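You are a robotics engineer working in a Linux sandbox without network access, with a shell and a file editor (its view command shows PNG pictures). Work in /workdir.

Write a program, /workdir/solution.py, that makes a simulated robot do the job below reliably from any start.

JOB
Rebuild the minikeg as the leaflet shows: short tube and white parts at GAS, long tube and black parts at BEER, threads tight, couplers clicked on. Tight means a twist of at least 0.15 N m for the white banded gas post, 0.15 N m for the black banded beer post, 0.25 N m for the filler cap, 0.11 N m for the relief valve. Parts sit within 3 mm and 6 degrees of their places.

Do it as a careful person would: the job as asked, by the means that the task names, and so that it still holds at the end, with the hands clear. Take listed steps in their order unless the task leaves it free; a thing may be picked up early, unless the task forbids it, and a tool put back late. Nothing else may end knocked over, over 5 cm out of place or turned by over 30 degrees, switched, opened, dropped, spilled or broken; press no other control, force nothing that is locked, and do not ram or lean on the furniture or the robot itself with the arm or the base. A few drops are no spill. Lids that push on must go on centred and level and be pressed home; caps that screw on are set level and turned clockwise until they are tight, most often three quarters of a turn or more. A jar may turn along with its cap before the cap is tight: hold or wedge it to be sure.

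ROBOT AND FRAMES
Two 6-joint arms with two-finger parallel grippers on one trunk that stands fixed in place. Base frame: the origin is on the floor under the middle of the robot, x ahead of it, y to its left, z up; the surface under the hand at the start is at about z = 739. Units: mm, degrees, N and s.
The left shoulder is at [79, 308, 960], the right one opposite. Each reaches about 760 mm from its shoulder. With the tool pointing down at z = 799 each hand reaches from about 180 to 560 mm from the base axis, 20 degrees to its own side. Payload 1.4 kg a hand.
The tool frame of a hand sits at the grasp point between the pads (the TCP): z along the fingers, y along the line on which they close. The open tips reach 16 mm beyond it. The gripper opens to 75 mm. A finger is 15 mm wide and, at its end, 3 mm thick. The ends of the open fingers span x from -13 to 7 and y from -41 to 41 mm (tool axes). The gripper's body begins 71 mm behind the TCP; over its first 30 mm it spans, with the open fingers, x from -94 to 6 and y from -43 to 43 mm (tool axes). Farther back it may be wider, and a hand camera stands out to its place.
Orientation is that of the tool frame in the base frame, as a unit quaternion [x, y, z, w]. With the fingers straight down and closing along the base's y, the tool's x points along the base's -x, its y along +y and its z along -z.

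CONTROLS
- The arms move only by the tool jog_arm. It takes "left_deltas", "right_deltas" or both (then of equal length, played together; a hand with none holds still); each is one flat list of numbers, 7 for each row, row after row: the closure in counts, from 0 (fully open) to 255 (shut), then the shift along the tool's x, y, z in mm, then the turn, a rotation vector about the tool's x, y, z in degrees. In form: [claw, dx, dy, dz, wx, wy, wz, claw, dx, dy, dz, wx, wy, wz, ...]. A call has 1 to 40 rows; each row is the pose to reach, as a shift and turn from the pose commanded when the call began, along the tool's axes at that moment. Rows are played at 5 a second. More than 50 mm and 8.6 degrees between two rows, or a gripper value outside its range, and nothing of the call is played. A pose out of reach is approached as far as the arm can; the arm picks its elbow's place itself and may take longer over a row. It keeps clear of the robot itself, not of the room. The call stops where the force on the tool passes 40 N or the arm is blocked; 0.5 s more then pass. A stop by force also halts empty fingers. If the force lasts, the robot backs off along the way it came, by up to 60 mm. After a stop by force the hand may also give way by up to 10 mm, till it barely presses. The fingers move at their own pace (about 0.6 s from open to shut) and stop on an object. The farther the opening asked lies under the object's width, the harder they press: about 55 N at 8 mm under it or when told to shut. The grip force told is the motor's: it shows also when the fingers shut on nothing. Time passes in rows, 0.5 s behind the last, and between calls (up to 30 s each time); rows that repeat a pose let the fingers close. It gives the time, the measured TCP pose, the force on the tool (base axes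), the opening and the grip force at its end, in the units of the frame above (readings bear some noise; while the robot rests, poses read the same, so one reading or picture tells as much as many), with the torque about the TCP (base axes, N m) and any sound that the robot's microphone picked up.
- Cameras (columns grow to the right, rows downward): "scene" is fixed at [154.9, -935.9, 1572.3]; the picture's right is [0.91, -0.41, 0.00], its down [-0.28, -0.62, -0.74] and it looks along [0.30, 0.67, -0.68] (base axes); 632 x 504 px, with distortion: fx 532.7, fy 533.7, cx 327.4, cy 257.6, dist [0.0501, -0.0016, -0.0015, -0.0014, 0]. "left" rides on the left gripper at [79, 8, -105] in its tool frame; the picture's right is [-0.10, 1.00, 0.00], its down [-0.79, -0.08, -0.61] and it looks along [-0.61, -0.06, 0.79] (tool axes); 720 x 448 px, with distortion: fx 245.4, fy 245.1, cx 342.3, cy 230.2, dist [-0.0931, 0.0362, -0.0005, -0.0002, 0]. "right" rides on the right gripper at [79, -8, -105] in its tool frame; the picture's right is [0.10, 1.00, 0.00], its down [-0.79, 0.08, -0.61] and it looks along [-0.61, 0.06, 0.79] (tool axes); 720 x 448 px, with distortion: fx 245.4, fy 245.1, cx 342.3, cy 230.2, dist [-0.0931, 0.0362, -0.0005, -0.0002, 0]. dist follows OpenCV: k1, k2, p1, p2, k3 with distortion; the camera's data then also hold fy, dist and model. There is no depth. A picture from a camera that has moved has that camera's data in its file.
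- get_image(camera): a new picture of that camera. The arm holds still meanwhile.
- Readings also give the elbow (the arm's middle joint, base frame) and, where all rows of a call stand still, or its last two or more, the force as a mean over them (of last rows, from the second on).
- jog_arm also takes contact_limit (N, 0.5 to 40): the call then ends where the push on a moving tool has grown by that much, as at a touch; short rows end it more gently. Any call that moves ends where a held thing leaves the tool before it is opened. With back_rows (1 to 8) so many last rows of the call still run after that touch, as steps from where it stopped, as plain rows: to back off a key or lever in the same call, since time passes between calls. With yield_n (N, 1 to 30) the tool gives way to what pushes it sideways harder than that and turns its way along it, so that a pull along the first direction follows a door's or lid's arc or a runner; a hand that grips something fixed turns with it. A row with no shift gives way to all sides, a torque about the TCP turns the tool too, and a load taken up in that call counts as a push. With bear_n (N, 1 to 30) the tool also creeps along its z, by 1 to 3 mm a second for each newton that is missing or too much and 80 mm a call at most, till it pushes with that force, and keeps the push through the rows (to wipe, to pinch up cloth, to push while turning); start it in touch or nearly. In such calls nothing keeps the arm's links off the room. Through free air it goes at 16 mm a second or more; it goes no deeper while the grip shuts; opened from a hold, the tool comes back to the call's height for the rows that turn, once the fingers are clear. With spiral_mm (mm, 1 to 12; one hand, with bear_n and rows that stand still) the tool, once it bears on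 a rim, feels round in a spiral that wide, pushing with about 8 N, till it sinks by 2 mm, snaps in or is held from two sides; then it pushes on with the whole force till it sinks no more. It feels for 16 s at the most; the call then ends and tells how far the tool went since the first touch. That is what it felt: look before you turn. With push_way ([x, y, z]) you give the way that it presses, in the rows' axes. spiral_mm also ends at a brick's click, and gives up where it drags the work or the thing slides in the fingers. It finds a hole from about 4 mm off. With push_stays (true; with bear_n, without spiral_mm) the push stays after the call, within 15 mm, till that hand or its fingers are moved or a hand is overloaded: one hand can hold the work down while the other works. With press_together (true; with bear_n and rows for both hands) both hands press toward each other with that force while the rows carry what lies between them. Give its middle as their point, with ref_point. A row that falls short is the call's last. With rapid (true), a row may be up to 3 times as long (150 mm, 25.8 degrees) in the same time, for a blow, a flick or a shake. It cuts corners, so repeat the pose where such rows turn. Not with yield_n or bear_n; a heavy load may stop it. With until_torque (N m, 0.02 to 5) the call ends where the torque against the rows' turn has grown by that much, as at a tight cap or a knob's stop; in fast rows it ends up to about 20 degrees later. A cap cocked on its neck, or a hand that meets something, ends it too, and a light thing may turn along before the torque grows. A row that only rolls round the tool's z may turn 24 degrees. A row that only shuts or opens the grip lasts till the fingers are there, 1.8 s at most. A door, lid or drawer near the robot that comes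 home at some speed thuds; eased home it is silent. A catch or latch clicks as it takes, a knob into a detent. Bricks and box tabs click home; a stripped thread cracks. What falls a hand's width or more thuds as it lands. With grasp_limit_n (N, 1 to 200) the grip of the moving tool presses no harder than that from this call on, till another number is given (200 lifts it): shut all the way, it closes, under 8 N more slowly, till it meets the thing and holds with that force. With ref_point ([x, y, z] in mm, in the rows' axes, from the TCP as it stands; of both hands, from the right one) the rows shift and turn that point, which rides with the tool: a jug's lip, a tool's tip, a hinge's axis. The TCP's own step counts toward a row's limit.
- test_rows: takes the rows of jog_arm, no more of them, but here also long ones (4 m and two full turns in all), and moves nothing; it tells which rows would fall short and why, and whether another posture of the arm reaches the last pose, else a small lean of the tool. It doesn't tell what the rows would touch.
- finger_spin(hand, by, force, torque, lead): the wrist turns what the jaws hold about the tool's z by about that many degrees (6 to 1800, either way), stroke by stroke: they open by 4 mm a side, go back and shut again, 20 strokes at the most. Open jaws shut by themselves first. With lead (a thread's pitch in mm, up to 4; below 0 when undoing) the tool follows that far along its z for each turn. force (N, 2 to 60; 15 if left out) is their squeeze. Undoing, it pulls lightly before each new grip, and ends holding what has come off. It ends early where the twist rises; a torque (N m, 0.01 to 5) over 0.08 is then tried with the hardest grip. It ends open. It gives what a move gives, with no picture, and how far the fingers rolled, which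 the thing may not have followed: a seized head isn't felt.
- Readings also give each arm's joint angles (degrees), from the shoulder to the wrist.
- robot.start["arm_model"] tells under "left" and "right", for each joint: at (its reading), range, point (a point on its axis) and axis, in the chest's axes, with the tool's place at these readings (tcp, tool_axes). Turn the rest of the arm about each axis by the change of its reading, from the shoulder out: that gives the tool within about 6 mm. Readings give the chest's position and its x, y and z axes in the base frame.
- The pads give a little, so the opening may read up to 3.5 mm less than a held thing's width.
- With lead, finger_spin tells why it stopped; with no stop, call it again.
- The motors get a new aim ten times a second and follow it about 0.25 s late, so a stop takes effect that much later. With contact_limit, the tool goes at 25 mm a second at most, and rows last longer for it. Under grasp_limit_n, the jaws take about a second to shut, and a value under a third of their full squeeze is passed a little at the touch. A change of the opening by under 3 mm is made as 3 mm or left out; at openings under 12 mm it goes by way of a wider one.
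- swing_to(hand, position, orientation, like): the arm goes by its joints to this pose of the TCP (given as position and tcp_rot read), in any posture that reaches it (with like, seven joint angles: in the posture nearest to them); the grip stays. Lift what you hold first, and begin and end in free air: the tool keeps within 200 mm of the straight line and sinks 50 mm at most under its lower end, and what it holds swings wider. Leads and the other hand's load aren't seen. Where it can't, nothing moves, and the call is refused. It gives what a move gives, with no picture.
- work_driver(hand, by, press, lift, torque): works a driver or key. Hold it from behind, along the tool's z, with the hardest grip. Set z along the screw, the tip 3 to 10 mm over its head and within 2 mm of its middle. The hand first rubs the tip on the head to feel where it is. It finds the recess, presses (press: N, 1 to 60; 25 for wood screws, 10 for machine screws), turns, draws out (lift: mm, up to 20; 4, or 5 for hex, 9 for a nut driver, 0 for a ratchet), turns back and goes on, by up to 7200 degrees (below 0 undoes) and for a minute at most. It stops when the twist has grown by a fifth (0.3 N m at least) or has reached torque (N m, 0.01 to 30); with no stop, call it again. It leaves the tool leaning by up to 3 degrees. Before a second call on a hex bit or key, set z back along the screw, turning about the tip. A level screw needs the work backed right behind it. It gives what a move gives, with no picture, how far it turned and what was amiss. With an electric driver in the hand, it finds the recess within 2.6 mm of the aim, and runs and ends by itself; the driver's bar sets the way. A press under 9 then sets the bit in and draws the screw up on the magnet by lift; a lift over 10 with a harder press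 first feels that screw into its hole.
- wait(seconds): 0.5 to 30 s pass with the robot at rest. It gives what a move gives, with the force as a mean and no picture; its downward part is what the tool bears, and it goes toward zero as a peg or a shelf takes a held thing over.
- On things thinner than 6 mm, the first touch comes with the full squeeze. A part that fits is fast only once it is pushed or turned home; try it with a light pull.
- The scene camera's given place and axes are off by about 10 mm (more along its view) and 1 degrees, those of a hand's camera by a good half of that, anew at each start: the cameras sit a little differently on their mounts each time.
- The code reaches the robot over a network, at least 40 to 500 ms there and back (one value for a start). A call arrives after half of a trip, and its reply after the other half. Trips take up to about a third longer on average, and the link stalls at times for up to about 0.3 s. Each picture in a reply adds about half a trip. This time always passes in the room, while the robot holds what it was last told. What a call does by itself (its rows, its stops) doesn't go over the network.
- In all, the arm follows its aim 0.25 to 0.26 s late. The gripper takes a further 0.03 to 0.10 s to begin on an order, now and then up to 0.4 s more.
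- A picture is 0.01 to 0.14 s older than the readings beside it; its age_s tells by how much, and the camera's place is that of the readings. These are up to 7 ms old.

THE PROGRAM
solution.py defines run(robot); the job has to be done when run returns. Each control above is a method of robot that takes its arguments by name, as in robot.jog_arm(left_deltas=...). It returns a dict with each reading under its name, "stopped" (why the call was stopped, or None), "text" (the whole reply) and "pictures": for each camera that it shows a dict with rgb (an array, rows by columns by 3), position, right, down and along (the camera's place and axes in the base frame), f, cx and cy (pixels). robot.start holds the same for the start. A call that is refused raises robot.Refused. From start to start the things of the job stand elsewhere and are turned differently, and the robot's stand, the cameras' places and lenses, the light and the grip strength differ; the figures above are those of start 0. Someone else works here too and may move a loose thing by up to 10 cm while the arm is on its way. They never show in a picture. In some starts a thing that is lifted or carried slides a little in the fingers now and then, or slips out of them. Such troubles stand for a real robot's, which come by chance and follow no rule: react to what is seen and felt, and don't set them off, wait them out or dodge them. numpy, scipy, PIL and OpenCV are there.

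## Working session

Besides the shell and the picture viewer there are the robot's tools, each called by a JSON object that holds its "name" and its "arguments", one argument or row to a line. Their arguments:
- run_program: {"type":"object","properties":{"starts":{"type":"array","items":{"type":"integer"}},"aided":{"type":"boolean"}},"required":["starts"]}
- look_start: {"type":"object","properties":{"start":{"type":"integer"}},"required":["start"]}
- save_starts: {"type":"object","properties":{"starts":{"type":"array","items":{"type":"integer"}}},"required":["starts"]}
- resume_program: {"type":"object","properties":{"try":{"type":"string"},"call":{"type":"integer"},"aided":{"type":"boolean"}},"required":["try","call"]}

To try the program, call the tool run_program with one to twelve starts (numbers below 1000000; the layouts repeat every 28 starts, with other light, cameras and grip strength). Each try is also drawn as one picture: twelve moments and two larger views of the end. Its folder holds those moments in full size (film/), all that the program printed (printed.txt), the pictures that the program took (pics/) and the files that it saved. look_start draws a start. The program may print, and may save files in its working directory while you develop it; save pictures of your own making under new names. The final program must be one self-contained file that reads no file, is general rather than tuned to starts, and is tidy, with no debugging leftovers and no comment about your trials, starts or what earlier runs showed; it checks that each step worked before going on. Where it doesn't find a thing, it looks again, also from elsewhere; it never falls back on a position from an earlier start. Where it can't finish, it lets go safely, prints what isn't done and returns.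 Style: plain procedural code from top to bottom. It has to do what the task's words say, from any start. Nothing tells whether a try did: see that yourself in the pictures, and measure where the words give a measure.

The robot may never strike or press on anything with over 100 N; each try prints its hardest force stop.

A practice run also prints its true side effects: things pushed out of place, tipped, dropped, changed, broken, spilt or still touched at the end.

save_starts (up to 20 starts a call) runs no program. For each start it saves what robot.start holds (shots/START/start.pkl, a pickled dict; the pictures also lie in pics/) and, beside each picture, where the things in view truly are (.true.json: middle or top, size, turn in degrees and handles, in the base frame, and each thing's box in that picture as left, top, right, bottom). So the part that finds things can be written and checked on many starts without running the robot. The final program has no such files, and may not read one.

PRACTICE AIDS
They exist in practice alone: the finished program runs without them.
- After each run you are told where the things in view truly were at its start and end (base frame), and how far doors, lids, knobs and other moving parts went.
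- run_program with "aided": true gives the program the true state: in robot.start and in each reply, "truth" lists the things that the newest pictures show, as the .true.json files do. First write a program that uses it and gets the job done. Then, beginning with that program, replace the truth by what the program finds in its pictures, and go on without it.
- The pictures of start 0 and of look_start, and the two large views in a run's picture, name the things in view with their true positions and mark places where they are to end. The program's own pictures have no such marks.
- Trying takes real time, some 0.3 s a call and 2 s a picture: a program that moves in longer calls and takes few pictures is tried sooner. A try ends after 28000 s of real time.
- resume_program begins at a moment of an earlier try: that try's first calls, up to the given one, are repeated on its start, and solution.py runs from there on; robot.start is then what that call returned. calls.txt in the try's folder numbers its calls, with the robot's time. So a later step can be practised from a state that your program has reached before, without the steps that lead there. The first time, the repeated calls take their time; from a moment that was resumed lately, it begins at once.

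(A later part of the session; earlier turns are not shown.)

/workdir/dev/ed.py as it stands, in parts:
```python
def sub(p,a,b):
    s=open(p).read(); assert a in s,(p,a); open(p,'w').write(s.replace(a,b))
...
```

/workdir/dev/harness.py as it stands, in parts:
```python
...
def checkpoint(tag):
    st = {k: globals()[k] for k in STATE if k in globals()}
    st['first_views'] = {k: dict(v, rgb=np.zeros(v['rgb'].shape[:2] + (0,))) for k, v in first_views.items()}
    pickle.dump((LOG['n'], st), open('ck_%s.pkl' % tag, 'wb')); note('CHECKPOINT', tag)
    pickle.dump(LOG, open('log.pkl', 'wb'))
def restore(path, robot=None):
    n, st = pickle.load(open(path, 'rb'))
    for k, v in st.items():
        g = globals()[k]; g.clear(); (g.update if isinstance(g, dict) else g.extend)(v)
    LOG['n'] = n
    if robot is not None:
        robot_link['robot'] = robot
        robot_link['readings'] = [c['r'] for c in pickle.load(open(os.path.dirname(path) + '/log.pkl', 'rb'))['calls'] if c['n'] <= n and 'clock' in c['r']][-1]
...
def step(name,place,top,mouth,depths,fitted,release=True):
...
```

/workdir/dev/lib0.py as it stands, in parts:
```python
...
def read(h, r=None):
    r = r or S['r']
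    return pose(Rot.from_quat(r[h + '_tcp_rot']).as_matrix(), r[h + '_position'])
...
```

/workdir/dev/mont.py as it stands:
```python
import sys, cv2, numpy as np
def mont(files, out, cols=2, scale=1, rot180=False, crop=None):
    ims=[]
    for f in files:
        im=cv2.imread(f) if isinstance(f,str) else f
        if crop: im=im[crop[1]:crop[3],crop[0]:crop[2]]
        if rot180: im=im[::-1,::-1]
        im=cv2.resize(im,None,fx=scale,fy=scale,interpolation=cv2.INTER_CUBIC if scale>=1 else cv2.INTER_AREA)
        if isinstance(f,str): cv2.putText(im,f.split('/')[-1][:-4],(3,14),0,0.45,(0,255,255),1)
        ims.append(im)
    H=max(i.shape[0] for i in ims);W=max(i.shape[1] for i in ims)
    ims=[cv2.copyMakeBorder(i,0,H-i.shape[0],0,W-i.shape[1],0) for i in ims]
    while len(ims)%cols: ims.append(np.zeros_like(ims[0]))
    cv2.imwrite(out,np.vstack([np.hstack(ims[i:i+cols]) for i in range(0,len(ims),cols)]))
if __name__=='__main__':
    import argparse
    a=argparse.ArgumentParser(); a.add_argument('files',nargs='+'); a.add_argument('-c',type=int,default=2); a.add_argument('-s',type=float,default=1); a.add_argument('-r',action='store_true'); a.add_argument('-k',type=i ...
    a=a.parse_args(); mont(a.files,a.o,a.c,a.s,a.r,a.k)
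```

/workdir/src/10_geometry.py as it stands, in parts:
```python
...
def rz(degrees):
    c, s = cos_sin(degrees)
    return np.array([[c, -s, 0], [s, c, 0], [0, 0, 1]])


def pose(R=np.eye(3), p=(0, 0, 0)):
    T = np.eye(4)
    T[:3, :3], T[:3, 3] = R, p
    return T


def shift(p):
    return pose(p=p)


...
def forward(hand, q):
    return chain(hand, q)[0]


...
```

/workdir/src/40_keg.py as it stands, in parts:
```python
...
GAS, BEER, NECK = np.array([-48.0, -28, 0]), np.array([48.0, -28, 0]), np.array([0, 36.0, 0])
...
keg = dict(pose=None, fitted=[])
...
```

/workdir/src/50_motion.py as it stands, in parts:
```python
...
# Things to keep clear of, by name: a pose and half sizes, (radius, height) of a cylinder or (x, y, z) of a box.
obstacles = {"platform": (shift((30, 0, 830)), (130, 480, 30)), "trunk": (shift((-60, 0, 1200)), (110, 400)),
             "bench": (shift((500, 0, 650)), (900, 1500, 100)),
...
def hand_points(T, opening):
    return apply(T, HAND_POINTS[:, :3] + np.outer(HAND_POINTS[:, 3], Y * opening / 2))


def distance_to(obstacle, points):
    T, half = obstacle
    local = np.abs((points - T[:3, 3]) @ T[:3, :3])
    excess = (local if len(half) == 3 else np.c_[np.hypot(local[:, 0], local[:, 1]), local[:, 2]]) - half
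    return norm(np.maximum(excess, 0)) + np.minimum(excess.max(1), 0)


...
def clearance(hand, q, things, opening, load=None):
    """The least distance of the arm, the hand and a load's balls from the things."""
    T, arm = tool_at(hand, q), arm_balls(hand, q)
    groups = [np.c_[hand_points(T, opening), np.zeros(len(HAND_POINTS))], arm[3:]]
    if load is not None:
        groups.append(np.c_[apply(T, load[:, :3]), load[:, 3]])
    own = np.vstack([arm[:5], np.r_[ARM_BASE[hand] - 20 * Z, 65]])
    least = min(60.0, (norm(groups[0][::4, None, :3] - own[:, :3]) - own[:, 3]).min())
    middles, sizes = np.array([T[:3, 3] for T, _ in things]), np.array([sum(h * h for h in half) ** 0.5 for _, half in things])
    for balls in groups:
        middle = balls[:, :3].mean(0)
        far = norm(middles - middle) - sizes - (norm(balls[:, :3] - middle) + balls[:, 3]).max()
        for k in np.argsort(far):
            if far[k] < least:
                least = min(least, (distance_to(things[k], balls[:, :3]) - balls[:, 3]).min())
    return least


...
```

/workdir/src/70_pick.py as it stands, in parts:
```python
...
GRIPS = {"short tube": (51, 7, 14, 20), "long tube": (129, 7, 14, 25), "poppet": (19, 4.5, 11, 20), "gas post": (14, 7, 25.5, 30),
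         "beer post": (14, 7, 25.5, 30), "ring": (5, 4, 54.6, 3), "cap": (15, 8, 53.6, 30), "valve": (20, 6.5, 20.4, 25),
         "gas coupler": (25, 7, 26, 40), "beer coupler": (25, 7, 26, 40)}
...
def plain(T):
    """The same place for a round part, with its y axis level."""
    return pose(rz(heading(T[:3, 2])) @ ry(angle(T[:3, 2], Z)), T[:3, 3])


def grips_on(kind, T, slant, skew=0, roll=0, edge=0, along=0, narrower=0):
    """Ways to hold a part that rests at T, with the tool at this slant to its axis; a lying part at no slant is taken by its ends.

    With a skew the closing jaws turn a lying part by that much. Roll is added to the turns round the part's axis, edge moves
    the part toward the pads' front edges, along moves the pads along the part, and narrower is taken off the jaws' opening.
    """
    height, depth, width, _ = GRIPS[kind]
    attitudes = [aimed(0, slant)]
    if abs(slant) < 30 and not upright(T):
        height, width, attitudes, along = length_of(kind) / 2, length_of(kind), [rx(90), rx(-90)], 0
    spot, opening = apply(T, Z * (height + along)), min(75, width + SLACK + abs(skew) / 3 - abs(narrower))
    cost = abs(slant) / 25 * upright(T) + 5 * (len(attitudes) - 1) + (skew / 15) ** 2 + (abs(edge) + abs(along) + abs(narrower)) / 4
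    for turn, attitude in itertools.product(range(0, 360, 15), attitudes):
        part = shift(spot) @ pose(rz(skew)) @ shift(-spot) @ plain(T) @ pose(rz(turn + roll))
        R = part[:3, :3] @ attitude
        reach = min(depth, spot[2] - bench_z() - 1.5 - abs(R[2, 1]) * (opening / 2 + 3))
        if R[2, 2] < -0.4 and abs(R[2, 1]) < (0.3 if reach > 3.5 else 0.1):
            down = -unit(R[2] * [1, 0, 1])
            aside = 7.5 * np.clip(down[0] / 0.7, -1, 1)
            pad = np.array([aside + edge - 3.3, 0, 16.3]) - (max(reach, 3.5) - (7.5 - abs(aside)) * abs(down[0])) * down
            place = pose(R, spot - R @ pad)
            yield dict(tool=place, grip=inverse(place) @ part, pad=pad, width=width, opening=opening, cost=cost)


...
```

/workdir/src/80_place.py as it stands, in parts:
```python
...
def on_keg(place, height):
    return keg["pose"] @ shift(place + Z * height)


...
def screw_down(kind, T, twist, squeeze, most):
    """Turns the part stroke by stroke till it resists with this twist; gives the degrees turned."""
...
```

```bash
cd /workdir; cat src/80_place.py dev/harness.py dev/m2.py dev/m5.py dev/mk.sh
```

```text
# ---------------------------------------------------------------- lining up over the keg

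def on_keg(place, height):
    return keg["pose"] @ shift(place + Z * height)


def held_pose(hand):
    return tool(hand) @ arms[hand]["held"]["grip"]


def cylinders_of(kind, T):
    rows = PROFILES[kind]
    return [(T, max(a[1], b[1]), a[0], b[0]) for a, b in zip(rows, rows[1:]) if b[0] > a[0]]


def anchored(view, screens=()):
    """The view with its camera put where the keg in its own picture says it is."""
    fit = fit_keg(view, keg["pose"], [1.5, 1.5, 1.5, 0.3, 0.3, 0.5], (6, 2, 1.5), screens)
    note("  anchor", view["name"], fit["match"], fit["points"], to_step(inverse(keg["pose"]) @ fit["pose"]))
    return dict(view, camera=keg["pose"] @ inverse(fit["pose"]) @ view["camera"])


def sharpness(view, rows, way):
    """How well the visible ones of these outline rows tell a shift along the way."""
    rows = rows[visible(view, rows[:, :3])]
    uv = pixels(view, rows[:, :3])
    along, moved = unit(pixels(view, rows[:, :3] + rows[:, 3:6]) - uv), pixels(view, rows[:, :3] + way) - uv
    return 0.01 + np.abs(along[:, 0] * moved[:, 1] - along[:, 1] * moved[:, 0]).sum()


def moved_rows(T, rows):
    return np.c_[apply(T, rows[:, :3]), rows[:, 3:6] @ T[:3, :3].T, rows[:, 6]]


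def watch(hand, kind, T):
    """Takes the hand to where its camera sees of a part over the keg what the other hand's camera can't tell."""
    target = apply(T, Z * 8)
    lid = moved_rows(keg["pose"], keg_outline(None)[::3])
    depth = unit(((tool(OTHER[hand]) @ mount(OTHER[hand]))[:3, 3] - target) * [1, 1, 0.4])
    outline = part_outline(kind)

    def blur(q):
        view = imagined(hand, q)
        rows = outline(apply(inverse(T), view["camera"][:3, 3]))
        flat = max(0.0, 0.4 - unit(view["camera"][:3, 3] - target)[2])
        return (1 + 4 * flat) * (1 / sharpness(view, moved_rows(T, rows[rows[:, 2] < 60]), depth) + 0.5 / sharpness(view, lid, depth))
    choices = viewpoints(hand, target, (90, 260), 150, (0, 65), 20, 45)
    if not choices:
        raise Trouble("no place to watch from")
    travel(hand, min(choices, key=blur))


def measure_held(hand):
    """Finds with both cameras how the part sits in the hand; it may have slid or swung between the pads."""
    held, T = arms[hand]["held"], tool(hand)
    kind = held["kind"]
    views = [anchored(look(side), cylinders_of(kind, held_pose(hand))) for side in HANDS]
    swing = 0.15 if kind == "poppet" else 1.0
    spread = [2.5, 1, 2.5, 1.5 * swing, 4 * swing, 1.5 * swing]
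    fits = [(fit_part(views, kind, T @ pose(ry(turn)) @ held["grip"], spread, (12, 4, 2), T[:3, :3]), turn) for turn in (0, 0, -10, 10, -20, 20)]
    fit = max(fits, key=lambda entry: entry[0]["match"] - 0.01 / swing * (entry[1] != 0))[0]
    note("held fit", fit["match"], fit["points"], to_step(inverse(T) @ fit["pose"] @ inverse(held["grip"])), np.array([f["match"] for f, _ in fits]))
    held["grip"] = inverse(T) @ fit["pose"]
    return fit["pose"]


def holding_at(hand, goal):
    """The tool pose nearest to the present one that has the held part at the goal."""
    part = held_pose(hand)
    return pose(turn_onto(part[:3, 2], goal[:3, 2]) @ part[:3, :3], goal[:3, 3]) @ inverse(arms[hand]["held"]["grip"])


def line_up(hand, place, top, mouth):
    held = arms[hand]["held"]
    T = hold_for(hand, on_keg(place, mouth))
    move_to(hand, shift(Z * (top - mouth + 30)) @ T)
    glide(hand, shift(Z * (top - mouth + 10)) @ T)
    watch(OTHER[hand], held["kind"], held_pose(hand))
    measure_held(hand)
    goal = on_keg(place, mouth + 3)
    if top > mouth:
        glide(hand, holding_at(hand, on_keg(place, top + 4)), 30)
    glide(hand, holding_at(hand, goal), 30)
    note("settle", settle(hand, held["grip"][:3, 3], goal[:3, 3], 0.8))
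    measure_held(hand)
    note("settle", settle(hand, held["grip"][:3, 3], goal[:3, 3], 0.4))


# ---------------------------------------------------------------- screwing

def widest_stroke(kind, T):
    """The hand and the tool poses for the longest clockwise stroke on a part that stands at T."""
    best = (0, None, None)
    for hand, slant in itertools.product(HANDS, (10, 20, 30, 40)):
        things = surroundings(hand, other_arm=False)
        poses = [hold["tool"] for hold in grips_on(kind, T, slant)][::-1]
        joints = [joints_for(hand, place, 7) for place in poses]
        free = [q is not None and joints_for(hand, shift(Z * RISE) @ place) is not None and clearance(hand, q, things, GRIPS[kind][2] + 14) > 3
                for q, place in zip(joints, poses)]
        for usable, run in itertools.groupby(zip(free * 2, poses * 2), key=lambda entry: entry[0]):
            stroke = [place for _, place in run]
            if usable and len(stroke) - slant / 5 + 6 > best[0]:
                best = (len(stroke) - slant / 5 + 6, hand, stroke)
    if best[1] is None:
        raise Trouble("no room to turn the %s" % kind)
    return best[1:]


def screw_down(kind, T, twist, squeeze, most):
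    """Turns the part stroke by stroke till it resists with this twist; gives the degrees turned."""
    hand, stroke = widest_stroke(kind, T)
    height, _, width, _ = GRIPS[kind]
    spot, turned = apply(T, Z * height), 0.0
    pad = apply(inverse(stroke[0]), spot)
    path = [joints_for(hand, shift(spot) @ pose(rz(-15 * (len(stroke) - 1) * share)) @ shift(-spot) @ stroke[0], 0) for share in eased(2 * len(stroke))]
    note("stroke", hand, len(stroke), angle(stroke[0][:3, 2], -Z))
    park(OTHER[hand])
    set_jaws(hand, width + 14)
    move_to(hand, shift(Z * RISE) @ stroke[0])
    glide(hand, stroke[0])
    while turned < most:
        settle(hand, pad, spot, 1.0, 3)
        set_jaws(hand, 0, grasp_limit_n=squeeze)
        w = gap(hand)
        reply = follow(hand, path, free=False, until_torque=twist)
        turned += (heading(stroke[0][:3, 1]) - heading(tool(hand)[:3, 1]) + 20) % 360 - 20
        note("turned", turned, w, gap(hand), apply(tool(hand), pad) - spot, reply[hand + "_force"], reply[hand + "_torque"], reply["stopped"], sounds(reply))
        set_jaws(hand, width + 14)
        peek(hand, kind)
        if reply["stopped"]:
            break
        follow(hand, path[-3:3:-2] + path[3::-1], rapid=True)
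    glide(hand, shift(Z * RISE) @ tool(hand))
    return turned

# ================= dev harness
import pickle, time, os, traceback, copy
np.set_printoptions(precision=2, suppress=True, linewidth=170)
LOG = dict(views=[], calls=[], notes=[], n=0)
class Proxy:
    def __init__(s, robot): s.r = robot; s.start = robot.start; s.Refused = robot.Refused
    def __getattr__(s, name):
        def f(**kw):
            LOG['n'] += 1
            r = getattr(s.r, name)(**kw)
            if r.get('truth'): LOG['truth'] = r['truth']
            LOG['calls'].append(dict(n=LOG['n'], name=name, kw={k: (v if 'deltas' not in k else len(v) // 7) for k, v in kw.items()}, r={k: v for k, v in r.items() if k != 'pictures'}, aim={h: arms[h]['aim'] for h in HANDS}))
            return r
        return f
_look = look
def look(name):
    v = _look(name)
    v['n'] = LOG['n']; v['truth'] = LOG.get('truth')
    LOG['views'].append(dict({k: x for k, x in v.items() if k not in ('rgb', 'hulls')}, errors=copy.deepcopy(errors), keg=copy.deepcopy(keg), held={h: copy.deepcopy(arms[h]['held']) for h in HANDS}))
    return v
def note(*a):
    t = '%4d %6.1f ' % (LOG['n'], robot_link['readings']['clock']) + ' '.join(('%.2f' % x) if isinstance(x, float) else str(x) for x in a)
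    open('notes.txt', 'a').write(t + '\n')
STATE = ('errors', 'keg', 'sightings', 'arms', 'obstacles', 'parts', 'progress', 'first_views')
def checkpoint(tag):
    st = {k: globals()[k] for k in STATE if k in globals()}
    st['first_views'] = {k: dict(v, rgb=np.zeros(v['rgb'].shape[:2] + (0,))) for k, v in first_views.items()}
    pickle.dump((LOG['n'], st), open('ck_%s.pkl' % tag, 'wb')); note('CHECKPOINT', tag)
    pickle.dump(LOG, open('log.pkl', 'wb'))
def restore(path, robot=None):
    n, st = pickle.load(open(path, 'rb'))
    for k, v in st.items():
        g = globals()[k]; g.clear(); (g.update if isinstance(g, dict) else g.extend)(v)
    LOG['n'] = n
    if robot is not None:
        robot_link['robot'] = robot
        robot_link['readings'] = [c['r'] for c in pickle.load(open(os.path.dirname(path) + '/log.pkl', 'rb'))['calls'] if c['n'] <= n and 'clock' in c['r']][-1]
def run(robot):
    t0 = time.process_time(); t1 = time.time()
    try:
        main(Proxy(robot))
    except Exception:
        print(traceback.format_exc()[-1500:])
    checkpoint('end')
    print('cpu %.0f real %.0f calls %d' % (time.process_time() - t0, time.time() - t1, LOG['n']))
KIND={'short gas tube':'short tube','long beer tube':'long tube','poppet valve':'poppet','white banded gas post':'gas post','black banded beer post':'beer post','sealing ring':'ring','filler cap':'cap','relief valve':'valve','gas coupler':'gas coupler','beer coupler':'beer coupler'}
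def truth_frame(th):
    k=[t for t in th if t['name']=='minikeg'][0]
    return inverse(pose(rz(k['yaw']),np.array(k['centre'])+[0,0,LID_HEIGHT-76]))
def map_from_truth(views):
    th={}
    for c in LOG['calls']:
        for t in c['r'].get('truth') or []: th[t['name'],tuple(np.round(np.array(t['centre'])/8)) if 'poppet' in t['name'] else 0]=t
    th=list(th.values()); F=keg['pose']@truth_frame(th)
    for t in th:
        if t['name'] in KIND:
            k=KIND[t['name']]; mk=lambda yaw: F@pose(rz(yaw)@ry(t['tilt']),t['centre'])@shift(-Z*length_of(k)/2)
            T=mk(t['yaw'])
            if t['tilt']>45 and k in ('valve','poppet','short tube'):
                vs=sorted(views,key=lambda v:-coverage(v,middle_of(k,T)+corners((-20,20),(-20,20),[0])).min())[:4]
                T=max([fit_part(vs,k,mk(y),[1.5,1.5,1,1,1,6],(4,2)) for y in range(0,360,15)],key=lambda f:f['match'])['pose']
            put_down_on_map(k+('2' if k in parts else ''),k,T)
        elif t['name']!='minikeg': obstacles[t['name']]=(F@pose(rz(t['yaw']),t['centre']),np.array(t['size'])/2)
    del obstacles['unseen'],obstacles['far unseen']
    obstacles['bench']=(shift((500,0,bench_z()-100)),(900,1500,100))
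def tell(*kinds):
    th=LOG['truth']
    if not [t for t in th if t['name']=='minikeg']: return note('no keg in truth')
    F=truth_frame(th)
    for t in th:
        if KIND.get(t['name']) in kinds and norm(apply(F,t['centre'])[:2])<85: note('TRUTH',t['name'],apply(F,t['centre'])-Z*length_of(KIND[t['name']])/2,'tilt',t['tilt'],'yaw',t['yaw'])
        if t['name']=='minikeg' and 'keg' in kinds: note('TRUTH keg',t['centre'],t['yaw'])
def sounds(r): return [l for l in r['text'].split('\n') if not l.startswith(('left_','right_','chest','clock','stopped'))]
def peek(hand,kind): look(hand); tell(kind)
def where(hand,place,tag=''):
    P=inverse(on_keg(place,0))@tool(hand)@arms[hand]['held']['grip']; r=robot_link['readings']
    note(tag,'tip',P[:3,3],'axis',np.degrees(P[:2,2]),'F',r[hand+'_force'],'w',gap(hand),r['stopped'],sounds(r))
def step(name,place,top,mouth,depths,fitted,release=True):
    for k in range(3):
        plan=plan_move(name,parts[name]['pose'],on_keg(place,mouth))
        if plan['cost']<12: break
        plan=plan_detour(name,on_keg(place,mouth)); note('DETOUR',name,plan['hand'],np.array(plan['style']),plan['cost'],plan['goal'][:3,3],plan['goal'][:3,2])
        pick_up(name,plan); set_down(plan['hand'],plan['goal'])
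    hand=plan['hand']; kind=parts[name]['kind']
    note('PLAN',name,hand,np.array(plan['style']),plan['cost'])
    pick_up(name,plan)
    line_up(hand,place,top,mouth); where(hand,place); tell(kind)
    checkpoint('lined '+name)
    for d in depths: glide(hand,holding_at(hand,on_keg(place,mouth-d)),15 if d<25 else 40); where(hand,place,d)
    measure_held(hand); where(hand,place); tell(kind)
    checkpoint('down '+name)
    P=held_pose(hand)
    let_go(hand); vs=[anchored(look(h),cylinders_of(kind,P)) for h in HANDS]; tell(kind)
    f=fit_part(vs,kind,P,[1,1,4,3,3,3],(12,4,2)); P=inverse(on_keg(place,0))@f['pose']; note('REST',f['match'],P[:3,3],np.degrees(P[:2,2]))
    checkpoint('done '+name)
_fit_part=fit_part
def fit_part(views,kind,T,spread,reaches,*a,**k):
    f=_fit_part(views,kind,T,spread,reaches,*a,**k)
    LOG.setdefault('fits',[]).append(dict(n=LOG['n'],views=[(v['n'],v['camera']) for v in views],kind=kind,start=T,spread=spread,reaches=reaches,fit=f))
    return f
def main(robot):
    map_from_truth(look_round(robot)); checkpoint('survey')
    step('short tube',GAS,15,15,(6,38),[(7,17)])
    step('long tube',BEER,15,15,(6,116),[(7,17)])
    step('poppet',GAS,17,17,(6,),[(5.6,38)])
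    step('poppet2',BEER,17,17,(6,),[(5.6,38)])
    step('gas post',GAS,38,15,(4,8,12,15),[(13,28),(9,46)])
def main(robot):
    restore('/workdir/runs/020_start4/ck_end.pkl',robot)
    glide('left',shift(Z*50)@tool('left')); obstacles['platform']=(shift((29.8,0,829.2))@pose(rz(0.84)),(130,480,30))
    keg['fitted']=[(GAS,13,25),(GAS,9,41),(BEER,7,17),(BEER,5.6,38)]
    step('beer post',BEER,38,15,(6,10,13),[])
    screw_down('beer post',on_keg(BEER,3),0.22,40,1400)
    keg['fitted']+=[(BEER,13,25),(BEER,9,41)]; checkpoint('posts')
    step('ring',NECK,23,23,(4,8,12),[])
    keg['fitted']+=[(NECK,27,8)]; checkpoint('ring')
    step('cap',NECK,23,23,(4,8,12,16),[])
#!/bin/bash
# usage: mk.sh main.py
cd /workdir; cat src/*.py dev/harness.py $1 > solution.py; python3 -m py_compile solution.py && wc -l solution.py
```

```bash
cd /workdir; cat dev/off.py dev/vf.py dev/p2.py dev/ed.py; ls runs; cat runs/016_start8/notes.txt | tail -40
```

```text
import glob,pickle,sys,time,json,os
sys.path.insert(0,'/workdir/dev')
for _f in sorted(glob.glob('/workdir/src/*.py')): exec(compile(open(_f).read(),_f,'exec'))
from mont import mont
np.set_printoptions(precision=2,suppress=True,linewidth=170)
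def overlay(view,sets,centre=None,half=60,scale=4,gamma=1):
    im=view['rgb'][...,::-1]
    im=(255*(np.clip(im,0,255)/255)**gamma).astype(np.uint8)
    if centre is None: u0=v0=0
    else:
        c=pixels(view,centre); u0,v0=int(np.clip(c[0],0,im.shape[1]))-half,int(np.clip(c[1],0,im.shape[0]))-half
        im=cv2.copyMakeBorder(im,half,half,half,half,0)[v0+half:v0+3*half,u0+half:u0+3*half]
    im=cv2.resize(im,None,fx=scale,fy=scale,interpolation=cv2.INTER_CUBIC)
    for P,col in zip(sets,[(0,255,0),(0,0,255),(255,255,0),(255,0,255)]*9):
        for u,v in np.clip((pixels(view,P)-[u0,v0]+.5)*scale-.5,-99,9999): cv2.circle(im,(int(round(u)),int(round(v))),0 if scale<2 else 1,col,-1)
    return im[::-1,::-1].copy() if view['name']!='scene' else im
def start_truth(s):
    th={}
    for c in ('scene','left','right'):
        for t in json.load(open(f'/workdir/shots/{s}/pics/000_{c}.true.json'))['things']: th[t['name'],tuple(t['centre'])]=t
    return list(th.values())
def load_run(d, ck='end'):
    d=d if os.path.isdir(d) else '/workdir/runs/'+d
    L=pickle.load(open(d+'/log.pkl','rb'))
    n,st=pickle.load(open(d+'/ck_%s.pkl'%ck,'rb'))
    for k,v in st.items():
        if k in globals():
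            g=globals()[k]; g.clear(); (g.update if isinstance(g,dict) else g.extend)(v)
    robot_link['readings']=[c['r'] for c in L['calls'] if c['n']<=n and 'clock' in c['r']][-1]
    L['dir']=d
    fs=sorted(glob.glob(d+'/pics/*.png'),key=lambda f:int(os.path.basename(f).split('_')[0]))
    for v,f in zip(L['views'][::-1],fs[::-1]): v['file']=f; assert v['name'] in f
    return L
def get_view(L,v,replace=True):
    if isinstance(v,int): v=[x for x in L['views'] if x['n']==v][0]
    f=v['file']
    v=dict(v,rgb=cv2.imread(f)[...,::-1].astype(np.float32))
    if not replace: errors.update(v['errors']); keg.update(v['keg'])
    place_view(v)
    if keg['pose'] is not None: v['cylinders']=keg_cylinders(keg['pose'])
    return v
def run_truth(L):
    th={}
    for c in L['calls']:
        for t in c['r'].get('truth') or []: th[t['name'],tuple(t['centre'])]=t
    return list(th.values())
def truth_frame(th):
    k=[t for t in th if t['name']=='minikeg'][0]
    return keg['pose']@inverse(pose(rz(k['yaw']),np.array(k['centre'])+[0,0,LID_HEIGHT-76]))
KIND={'short gas tube':'short tube','long beer tube':'long tube','poppet valve':'poppet','white banded gas post':'gas post','black banded beer post':'beer post','sealing ring':'ring','filler cap':'cap','relief valve':'valve','gas coupler':'gas coupler','beer coupler':'beer coupler'}
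def truth_pose(t,F,yaw=None):
    R=rz(t['yaw'] if yaw is None else yaw)@ry(t['tilt'])
    return F@pose(R,t['centre'])@shift(-Z*length_of(KIND[t['name']])/2)
def note(*a): pass
def outline_pts(v,kind,T):
    P=apply(T,part_outline(kind)(apply(inverse(T),v['camera'][:3,3]))[:,:3]); return P[visible(v,P)]
def zoom(v,c,mm=30,px=320,sets=(),up=Z,gamma=1):
    """virtual camera looking at c"""
    e=v['camera'][:3,3]; f=unit(c-e); r=unit(np.cross(f,up)); d=np.cross(f,r)
    g=np.linspace(-mm,mm,px); P=c+g[None,:,None]*r+g[:,None,None]*d
    im=sample(v['rgb'],pixels(v,P),cv2.INTER_CUBIC)[...,::-1]
    im=(255*(np.clip(im,0,255)/255)**gamma).astype(np.uint8).copy()
    for Q,col in zip(sets,[(0,255,0),(0,0,255),(255,255,0),(255,0,255)]*9):
        w=np.asarray(Q).reshape(-1,3)-e; w=w*(norm(c-e)/(w@f))[:,None]
        for a,b in np.clip((np.c_[w@r,w@d]+mm)/(2*mm)*(px-1),-9,9999): cv2.circle(im,(int(round(a)),int(round(b))),1 if px/mm>7 else 0,col,-1)
    cv2.putText(im,str(v.get('n','')),(2,12),0,.45,(0,255,255),1)
    return im
# show logged fits: vf.py run mm n n n
exec(open('/workdir/dev/off.py').read())
L=load_run(sys.argv[1]); mm=float(sys.argv[2]); ims=[]
for n in map(int,sys.argv[3:]):
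    fs=[f for f in L['fits'] if f['n']==n]; f=max(fs,key=lambda f:f['fit']['match']); k=f['kind']; T=f['fit']['pose']
    for m,cam in f['views']:
        v=dict(get_view(L,m,False),camera=cam)
        ims.append(zoom(v,middle_of(k,T),mm,400,[outline_pts(v,k,T)[::2]],gamma=.8))
        print(m,[(t['centre'],t['yaw'],t['tilt']) for t in v['truth'] or [] if KIND.get(t['name'])==k],middle_of(k,T),f['fit']['match'])
mont(ims,'tmp/a.png',4)
exec(open('/workdir/dev/off.py').read())
base=dict(obstacles)
GOAL={'short tube':(GAS,15),'long tube':(BEER,15),'poppet':(GAS,17),'poppet2':(BEER,17),'gas post':(GAS,15),'beer post':(BEER,15),'ring':(NECK,23),'cap':(NECK,23),'valve':(NECK,36),'gas coupler':(GAS,41),'beer coupler':(BEER,41)}
FIT={'gas post':(GAS,13,41),'beer post':(BEER,13,41),'poppet':(GAS,5.6,38),'poppet2':(BEER,5.6,38),'cap':(NECK,27,36),'valve':(NECK,10.4,60),'gas coupler':(GAS,14.7,85)}
def setup(s):
    th=start_truth(s); k=[t for t in th if t['name']=='minikeg'][0]
    st=pickle.load(open(f'shots/{s}/start.pkl','rb')); take_readings(st)
    keg['pose']=pose(rz(k['yaw']),np.array(k['centre'])+[0,0,53]); keg['fitted']=[]
    obstacles.clear(); obstacles.update(base); parts.clear(); del obstacles['unseen'],obstacles['far unseen']
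    obstacles['bench']=(shift((500,0,bench_z()-100)),(900,1500,100))
    for t in th:
        if t['name'] in KIND: k=KIND[t['name']]; put_down_on_map(k+('2' if k in parts else ''),k,truth_pose(t,np.eye(4)))
        elif t['name']!='minikeg': obstacles[t['name']]=(pose(rz(t['yaw']),t['centre']),np.array(t['size'])/2)
if __name__=='__main__':
  for s in eval(sys.argv[1]):
    setup(s); out=[]; t=time.time()
    for name,(place,mouth) in GOAL.items():
        if name not in parts: continue
        o=''
        try:
          for k in range(3):
            plan=plan_move(name,parts[name]['pose'],on_keg(place,mouth))
            if plan['cost']<12: break
            plan=plan_detour(name,on_keg(place,mouth)); o+='D%s%s/%.0f,'%(plan['hand'][0],np.round(np.array(plan['style'],float)),plan['cost']); o+='[room %.1f]'%clearance(plan['hand'],joints_for(plan['hand'],plan['tool']),surroundings(plan['hand'],('bench',name),False),plan['opening']); put_down_on_map(name,parts[name]['kind'],plan['goal'])
          o+='%s%s/%.0f'%(plan['hand'][0],plan['style'][0],plan['cost'])
        except KeyError: o+='FAIL'
        out.append(o); del obstacles[name]
        if name in FIT: keg['fitted'].append(FIT[name])
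    print(s,'%.0fs'%(time.time()-t),' '.join(out),flush=True)
def sub(p,a,b):
    s=open(p).read(); assert a in s,(p,a); open(p,'w').write(s.replace(a,b))
def between(p,a,b,new):
    s=open(p).read(); i=s.index(a); j=s.index(b,i) if b else len(s); open(p,'w').write(s[:i]+new+s[j:])
003_start7
004_start7
005_start7
006_start1
006_start6
006_start9
007_start1
008_start1
008_start6
008_start9
009_start1
010_start1
011_start0
012_start1
012_start10
012_start11
012_start12
012_start2
012_start3
012_start4
012_start5
012_start6
012_start7
012_start8
012_start9
013_start5
013_start8
014_start5
015_start5
016_start4
016_start5
016_start8
017_start4
018_start4
019_start4
020_start4
021_start4
022_start4
023_start10
023_start6
 159  248.1 TRUTH poppet valve [-47.  -28.   21.5] tilt 5 yaw -107.00
 159  248.1 CHECKPOINT lined poppet
 160  250.0 6 tip [-0.7   0.62 11.68] axis [0.02 0.02] F [1.2, -1.3, 2.4] w 9.80 None []
 161  250.0   anchor left 0.78 240 [ 0.6  -0.26  0.33  0.05 -0.19 -0.18]
 162  250.0   anchor right 0.80 98 [-0.71 -0.19 -0.66  0.18  0.06  0.21]
 162  250.0 held fit 0.59 97 [-0.04  0.23 -0.85  0.78  0.19 -0.  ]
 162  250.0  tip [-1.12  0.54 10.83] axis [0.81 0.19] F [1.2, -1.3, 2.4] w 9.80 None []
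 162  250.0 TRUTH poppet valve [-48.  -27.   11.5] tilt 5 yaw -107.00
 162  250.0 CHECKPOINT down poppet
 166  253.7 TRUTH poppet valve [-49.  -27.   10.5] tilt 0 yaw -106.00
 166  253.7 CHECKPOINT done poppet
 166  253.7 PLAN poppet2 left 30 4.48
 173  266.4 pick fit poppet2 0.57 241 [-0.33  0.66 -0.38 -0.61 -0.67  0.  ]
 176  271.8 at grasp [-0.64  0.5  -0.4   0.06  0.03 -0.13]
 177  273.5 width 9.50 33.80
 178  275.6 lifted 9.50 None
 182  296.3   anchor left 0.79 226 [-0.56 -0.05  0.64 -0.22  0.11  0.01]
 183  296.3   anchor right 0.82 254 [-1.27  0.81  1.23  0.13  0.02  0.11]
 183  296.3 held fit 0.52 147 [ 0.41 -0.57  1.1   1.37  1.87 -0.  ]
 186  300.7 settle 0.80
 187  300.7   anchor left 0.76 228 [-1.01  0.17  0.44 -0.09  0.14  0.  ]
 188  300.7   anchor right 0.83 237 [-1.18  0.7   1.28  0.08 -0.03  0.13]
 188  300.7 held fit 0.53 146 [-0.05 -0.47  0.4  -0.19  0.41 -0.  ]
 190  303.4 settle 0.20
 190  303.4  tip [ 0.19  0.03 20.23] axis [-0.21  0.35] F [1.5, -3.0, 0.6] w 9.50 None []
 190  303.4 TRUTH poppet valve [-49.  -27.   10.5] tilt 0 yaw -106.00
 190  303.4 TRUTH poppet valve [ 48.  -28.   19.5] tilt 2 yaw 123.00
 190  303.4 CHECKPOINT lined poppet2
 191  305.4 6 tip [-0.13  0.35 12.2 ] axis [-0.18  0.05] F [1.8, -2.0, 0.5] w 9.50 None []
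 192  305.4   anchor left 0.76 242 [-0.93  0.01  0.81 -0.01  0.03 -0.1 ]
 193  305.4   anchor right 0.83 233 [-1.23  0.74  1.21  0.11 -0.02  0.14]
 193  305.4 held fit 0.53 122 [-0.31  0.49  1.22 -1.89 -1.35  0.01]
 193  305.4  tip [-0.17  0.36 13.44] axis [-2.09 -1.27] F [1.8, -2.0, 0.5] w 9.50 None []
 193  305.4 TRUTH poppet valve [-49.  -27.   10.5] tilt 0 yaw -106.00
 193  305.4 TRUTH poppet valve [ 48.  -28.   11.5] tilt 2 yaw 123.00
 193  305.4 CHECKPOINT down poppet2
 197  308.9 TRUTH poppet valve [-49.  -27.   10.5] tilt 0 yaw -106.00
 197  308.9 TRUTH poppet valve [ 48.  -27.   10.5] tilt 0 yaw 123.00
 197  308.9 CHECKPOINT done poppet2
 197  308.9 CHECKPOINT end
```

View /workdir/start0/pics/000_scene.png

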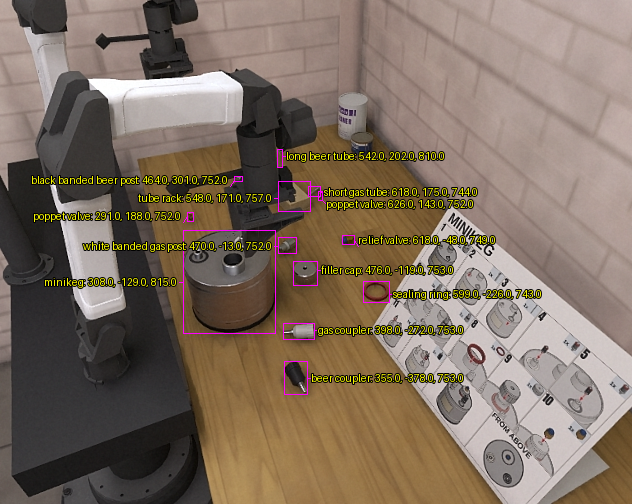

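```bash
cd /workdir; cat > tmp/e.py <<'EOF'
exec(open('/workdir/dev/ed.py').read())
p='src/70_pick.py'
sub(p,'"ring": (5, 4, 54.6, 3)','"ring": (6.5, 3.5, 6, 10)')
sub(p,'''    for turn, attitude in itertools.product(range(0, 360, 15), attitudes):
        part = shift(spot) @ pose(rz(skew)) @ shift(-spot) @ plain(T) @ pose(rz(turn + roll))
''','''    for turn, attitude, wall in itertools.product(range(0, 360, 15), attitudes, (-24, 24) if kind == "ring" else [0]):
        part = shift(spot) @ pose(rz(skew)) @ shift(-spot) @ plain(T) @ pose(rz(turn + roll))
''')
sub(p,'place = pose(R, spot - R @ pad)','place = pose(R, spot + wall * part[:3, 1] - R @ pad)')
p='src/50_motion.py'
sub(p,'''obstacles = {"platform": (shift((30, 0, 830)), (130, 480, 30)), "trunk"''','''PLATFORM = (shift((30, 0, 830)), (130, 480, 30))
obstacles = {"platform": PLATFORM, "trunk"''')
sub(p,'''    middles, sizes = np.array([T[:3, 3] for T, _ in things])''','''    if groups[0][:, 0].min() < 240:
        least = min(least, distance_to(PLATFORM, hand_points(forward(hand, q), opening)).min() - 5)
    middles, sizes = np.array([T[:3, 3] for T, _ in things])''')
EOF
python3 tmp/e.py
cat > dev/m5.py <<'EOF'
def main(robot):
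    restore('/workdir/runs/016_start8/ck_done poppet2.pkl',robot)
    obstacles['platform']=PLATFORM
    keg['fitted']=[(GAS,7,17),(GAS,5.6,38),(BEER,7,17),(BEER,5.6,38)]
    step('gas post',GAS,38,15,(6,10,12),[])
    keg['fitted']=[(BEER,7,17),(BEER,5.6,38)]
    screw_down('gas post',on_keg(GAS,3),0.22,40,1400)
    keg['fitted']+=[(GAS,13,25),(GAS,9,41)]; checkpoint('post1')
    step('beer post',BEER,38,15,(6,10,12),[])
    keg['fitted']=[(GAS,13,25),(GAS,9,41)]
    screw_down('beer post',on_keg(BEER,3),0.22,40,1400)
    keg['fitted']+=[(BEER,13,25),(BEER,9,41)]; checkpoint('posts')
    step('ring',NECK,23,23,(2,4),[])
    keg['fitted']+=[(NECK,27,8)]; checkpoint('ring')
    step('cap',NECK,23,23,(4,8,12,16),[])
EOF
bash dev/mk.sh dev/m5.py
```

```text
1495 solution.py
```

{"name": "resume_program", "arguments": {
  "try": "runs/016_start8",
  "call": 197,
  "aided": true
}}

```text
start 8: the program ran to its end; ended at 815 s after 247 calls; force stops 0; side effects: none; picture: runs/024_start8/film.png
truly, at the start (base frame, mm): minikeg middle [388.0, -68.0, 814.0], turned -90.0 degrees; short gas tube middle [504.0, 126.0, 764.0], turned -141.0 degrees; poppet valve middle [411.0, 168.0, 752.0], turned -67.0 degrees; long beer tube middle [468.0, 285.0, 809.0], turned -85.0 degrees; poppet valve middle [463.0, 63.0, 752.0], turned 142.0 degrees; sealing ring middle [222.0, -229.0, 742.0], turned 130.0 degrees; white banded gas post middle [200.0, 62.0, 751.0], turned -29.0 degrees; gas coupler middle [478.0, -232.0, 752.0], turned -24.0 degrees; black banded beer post middle [320.0, 346.0, 751.0], turned 81.0 degrees; beer coupler middle [331.0, -453.0, 752.0], turned -55.0 degrees; filler cap middle [327.0, -301.0, 752.0], turned -42.0 degrees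; relief valve middle [518.0, 62.0, 748.0], turned 154.0 degrees; parts block middle [365.0, 223.0, 747.0], turned -95.0 degrees; tube rack middle [471.0, 253.0, 756.0], turned -85.0 degrees; leaflet middle [622.0, -394.0, 871.0], turned -96.0 degrees
truly, at the end (base frame, mm): minikeg middle [388.0, -68.0, 814.0], turned -91.0 degrees; poppet valve middle [360.0, -116.0, 891.0], turned -20.0 degrees; sealing ring middle [424.0, -69.0, 872.0], turned 2.0 degrees; white banded gas post middle [360.0, -20.0, 889.0], turned -20.0 degrees; gas coupler middle [478.0, -232.0, 752.0], turned -24.0 degrees; black banded beer post middle [360.0, -116.0, 890.0], turned 126.0 degrees; beer coupler middle [331.0, -453.0, 752.0], turned -55.0 degrees; filler cap middle [424.0, -68.0, 896.0], turned -52.0 degrees; parts block middle [365.0, 223.0, 747.0], turned -95.0 degrees; tube rack middle [471.0, 253.0, 756.0], turned -85.0 degrees; leaflet middle [622.0, -394.0, 871.0], turned -96.0 degrees
cpu 32 real 798 calls 444
```

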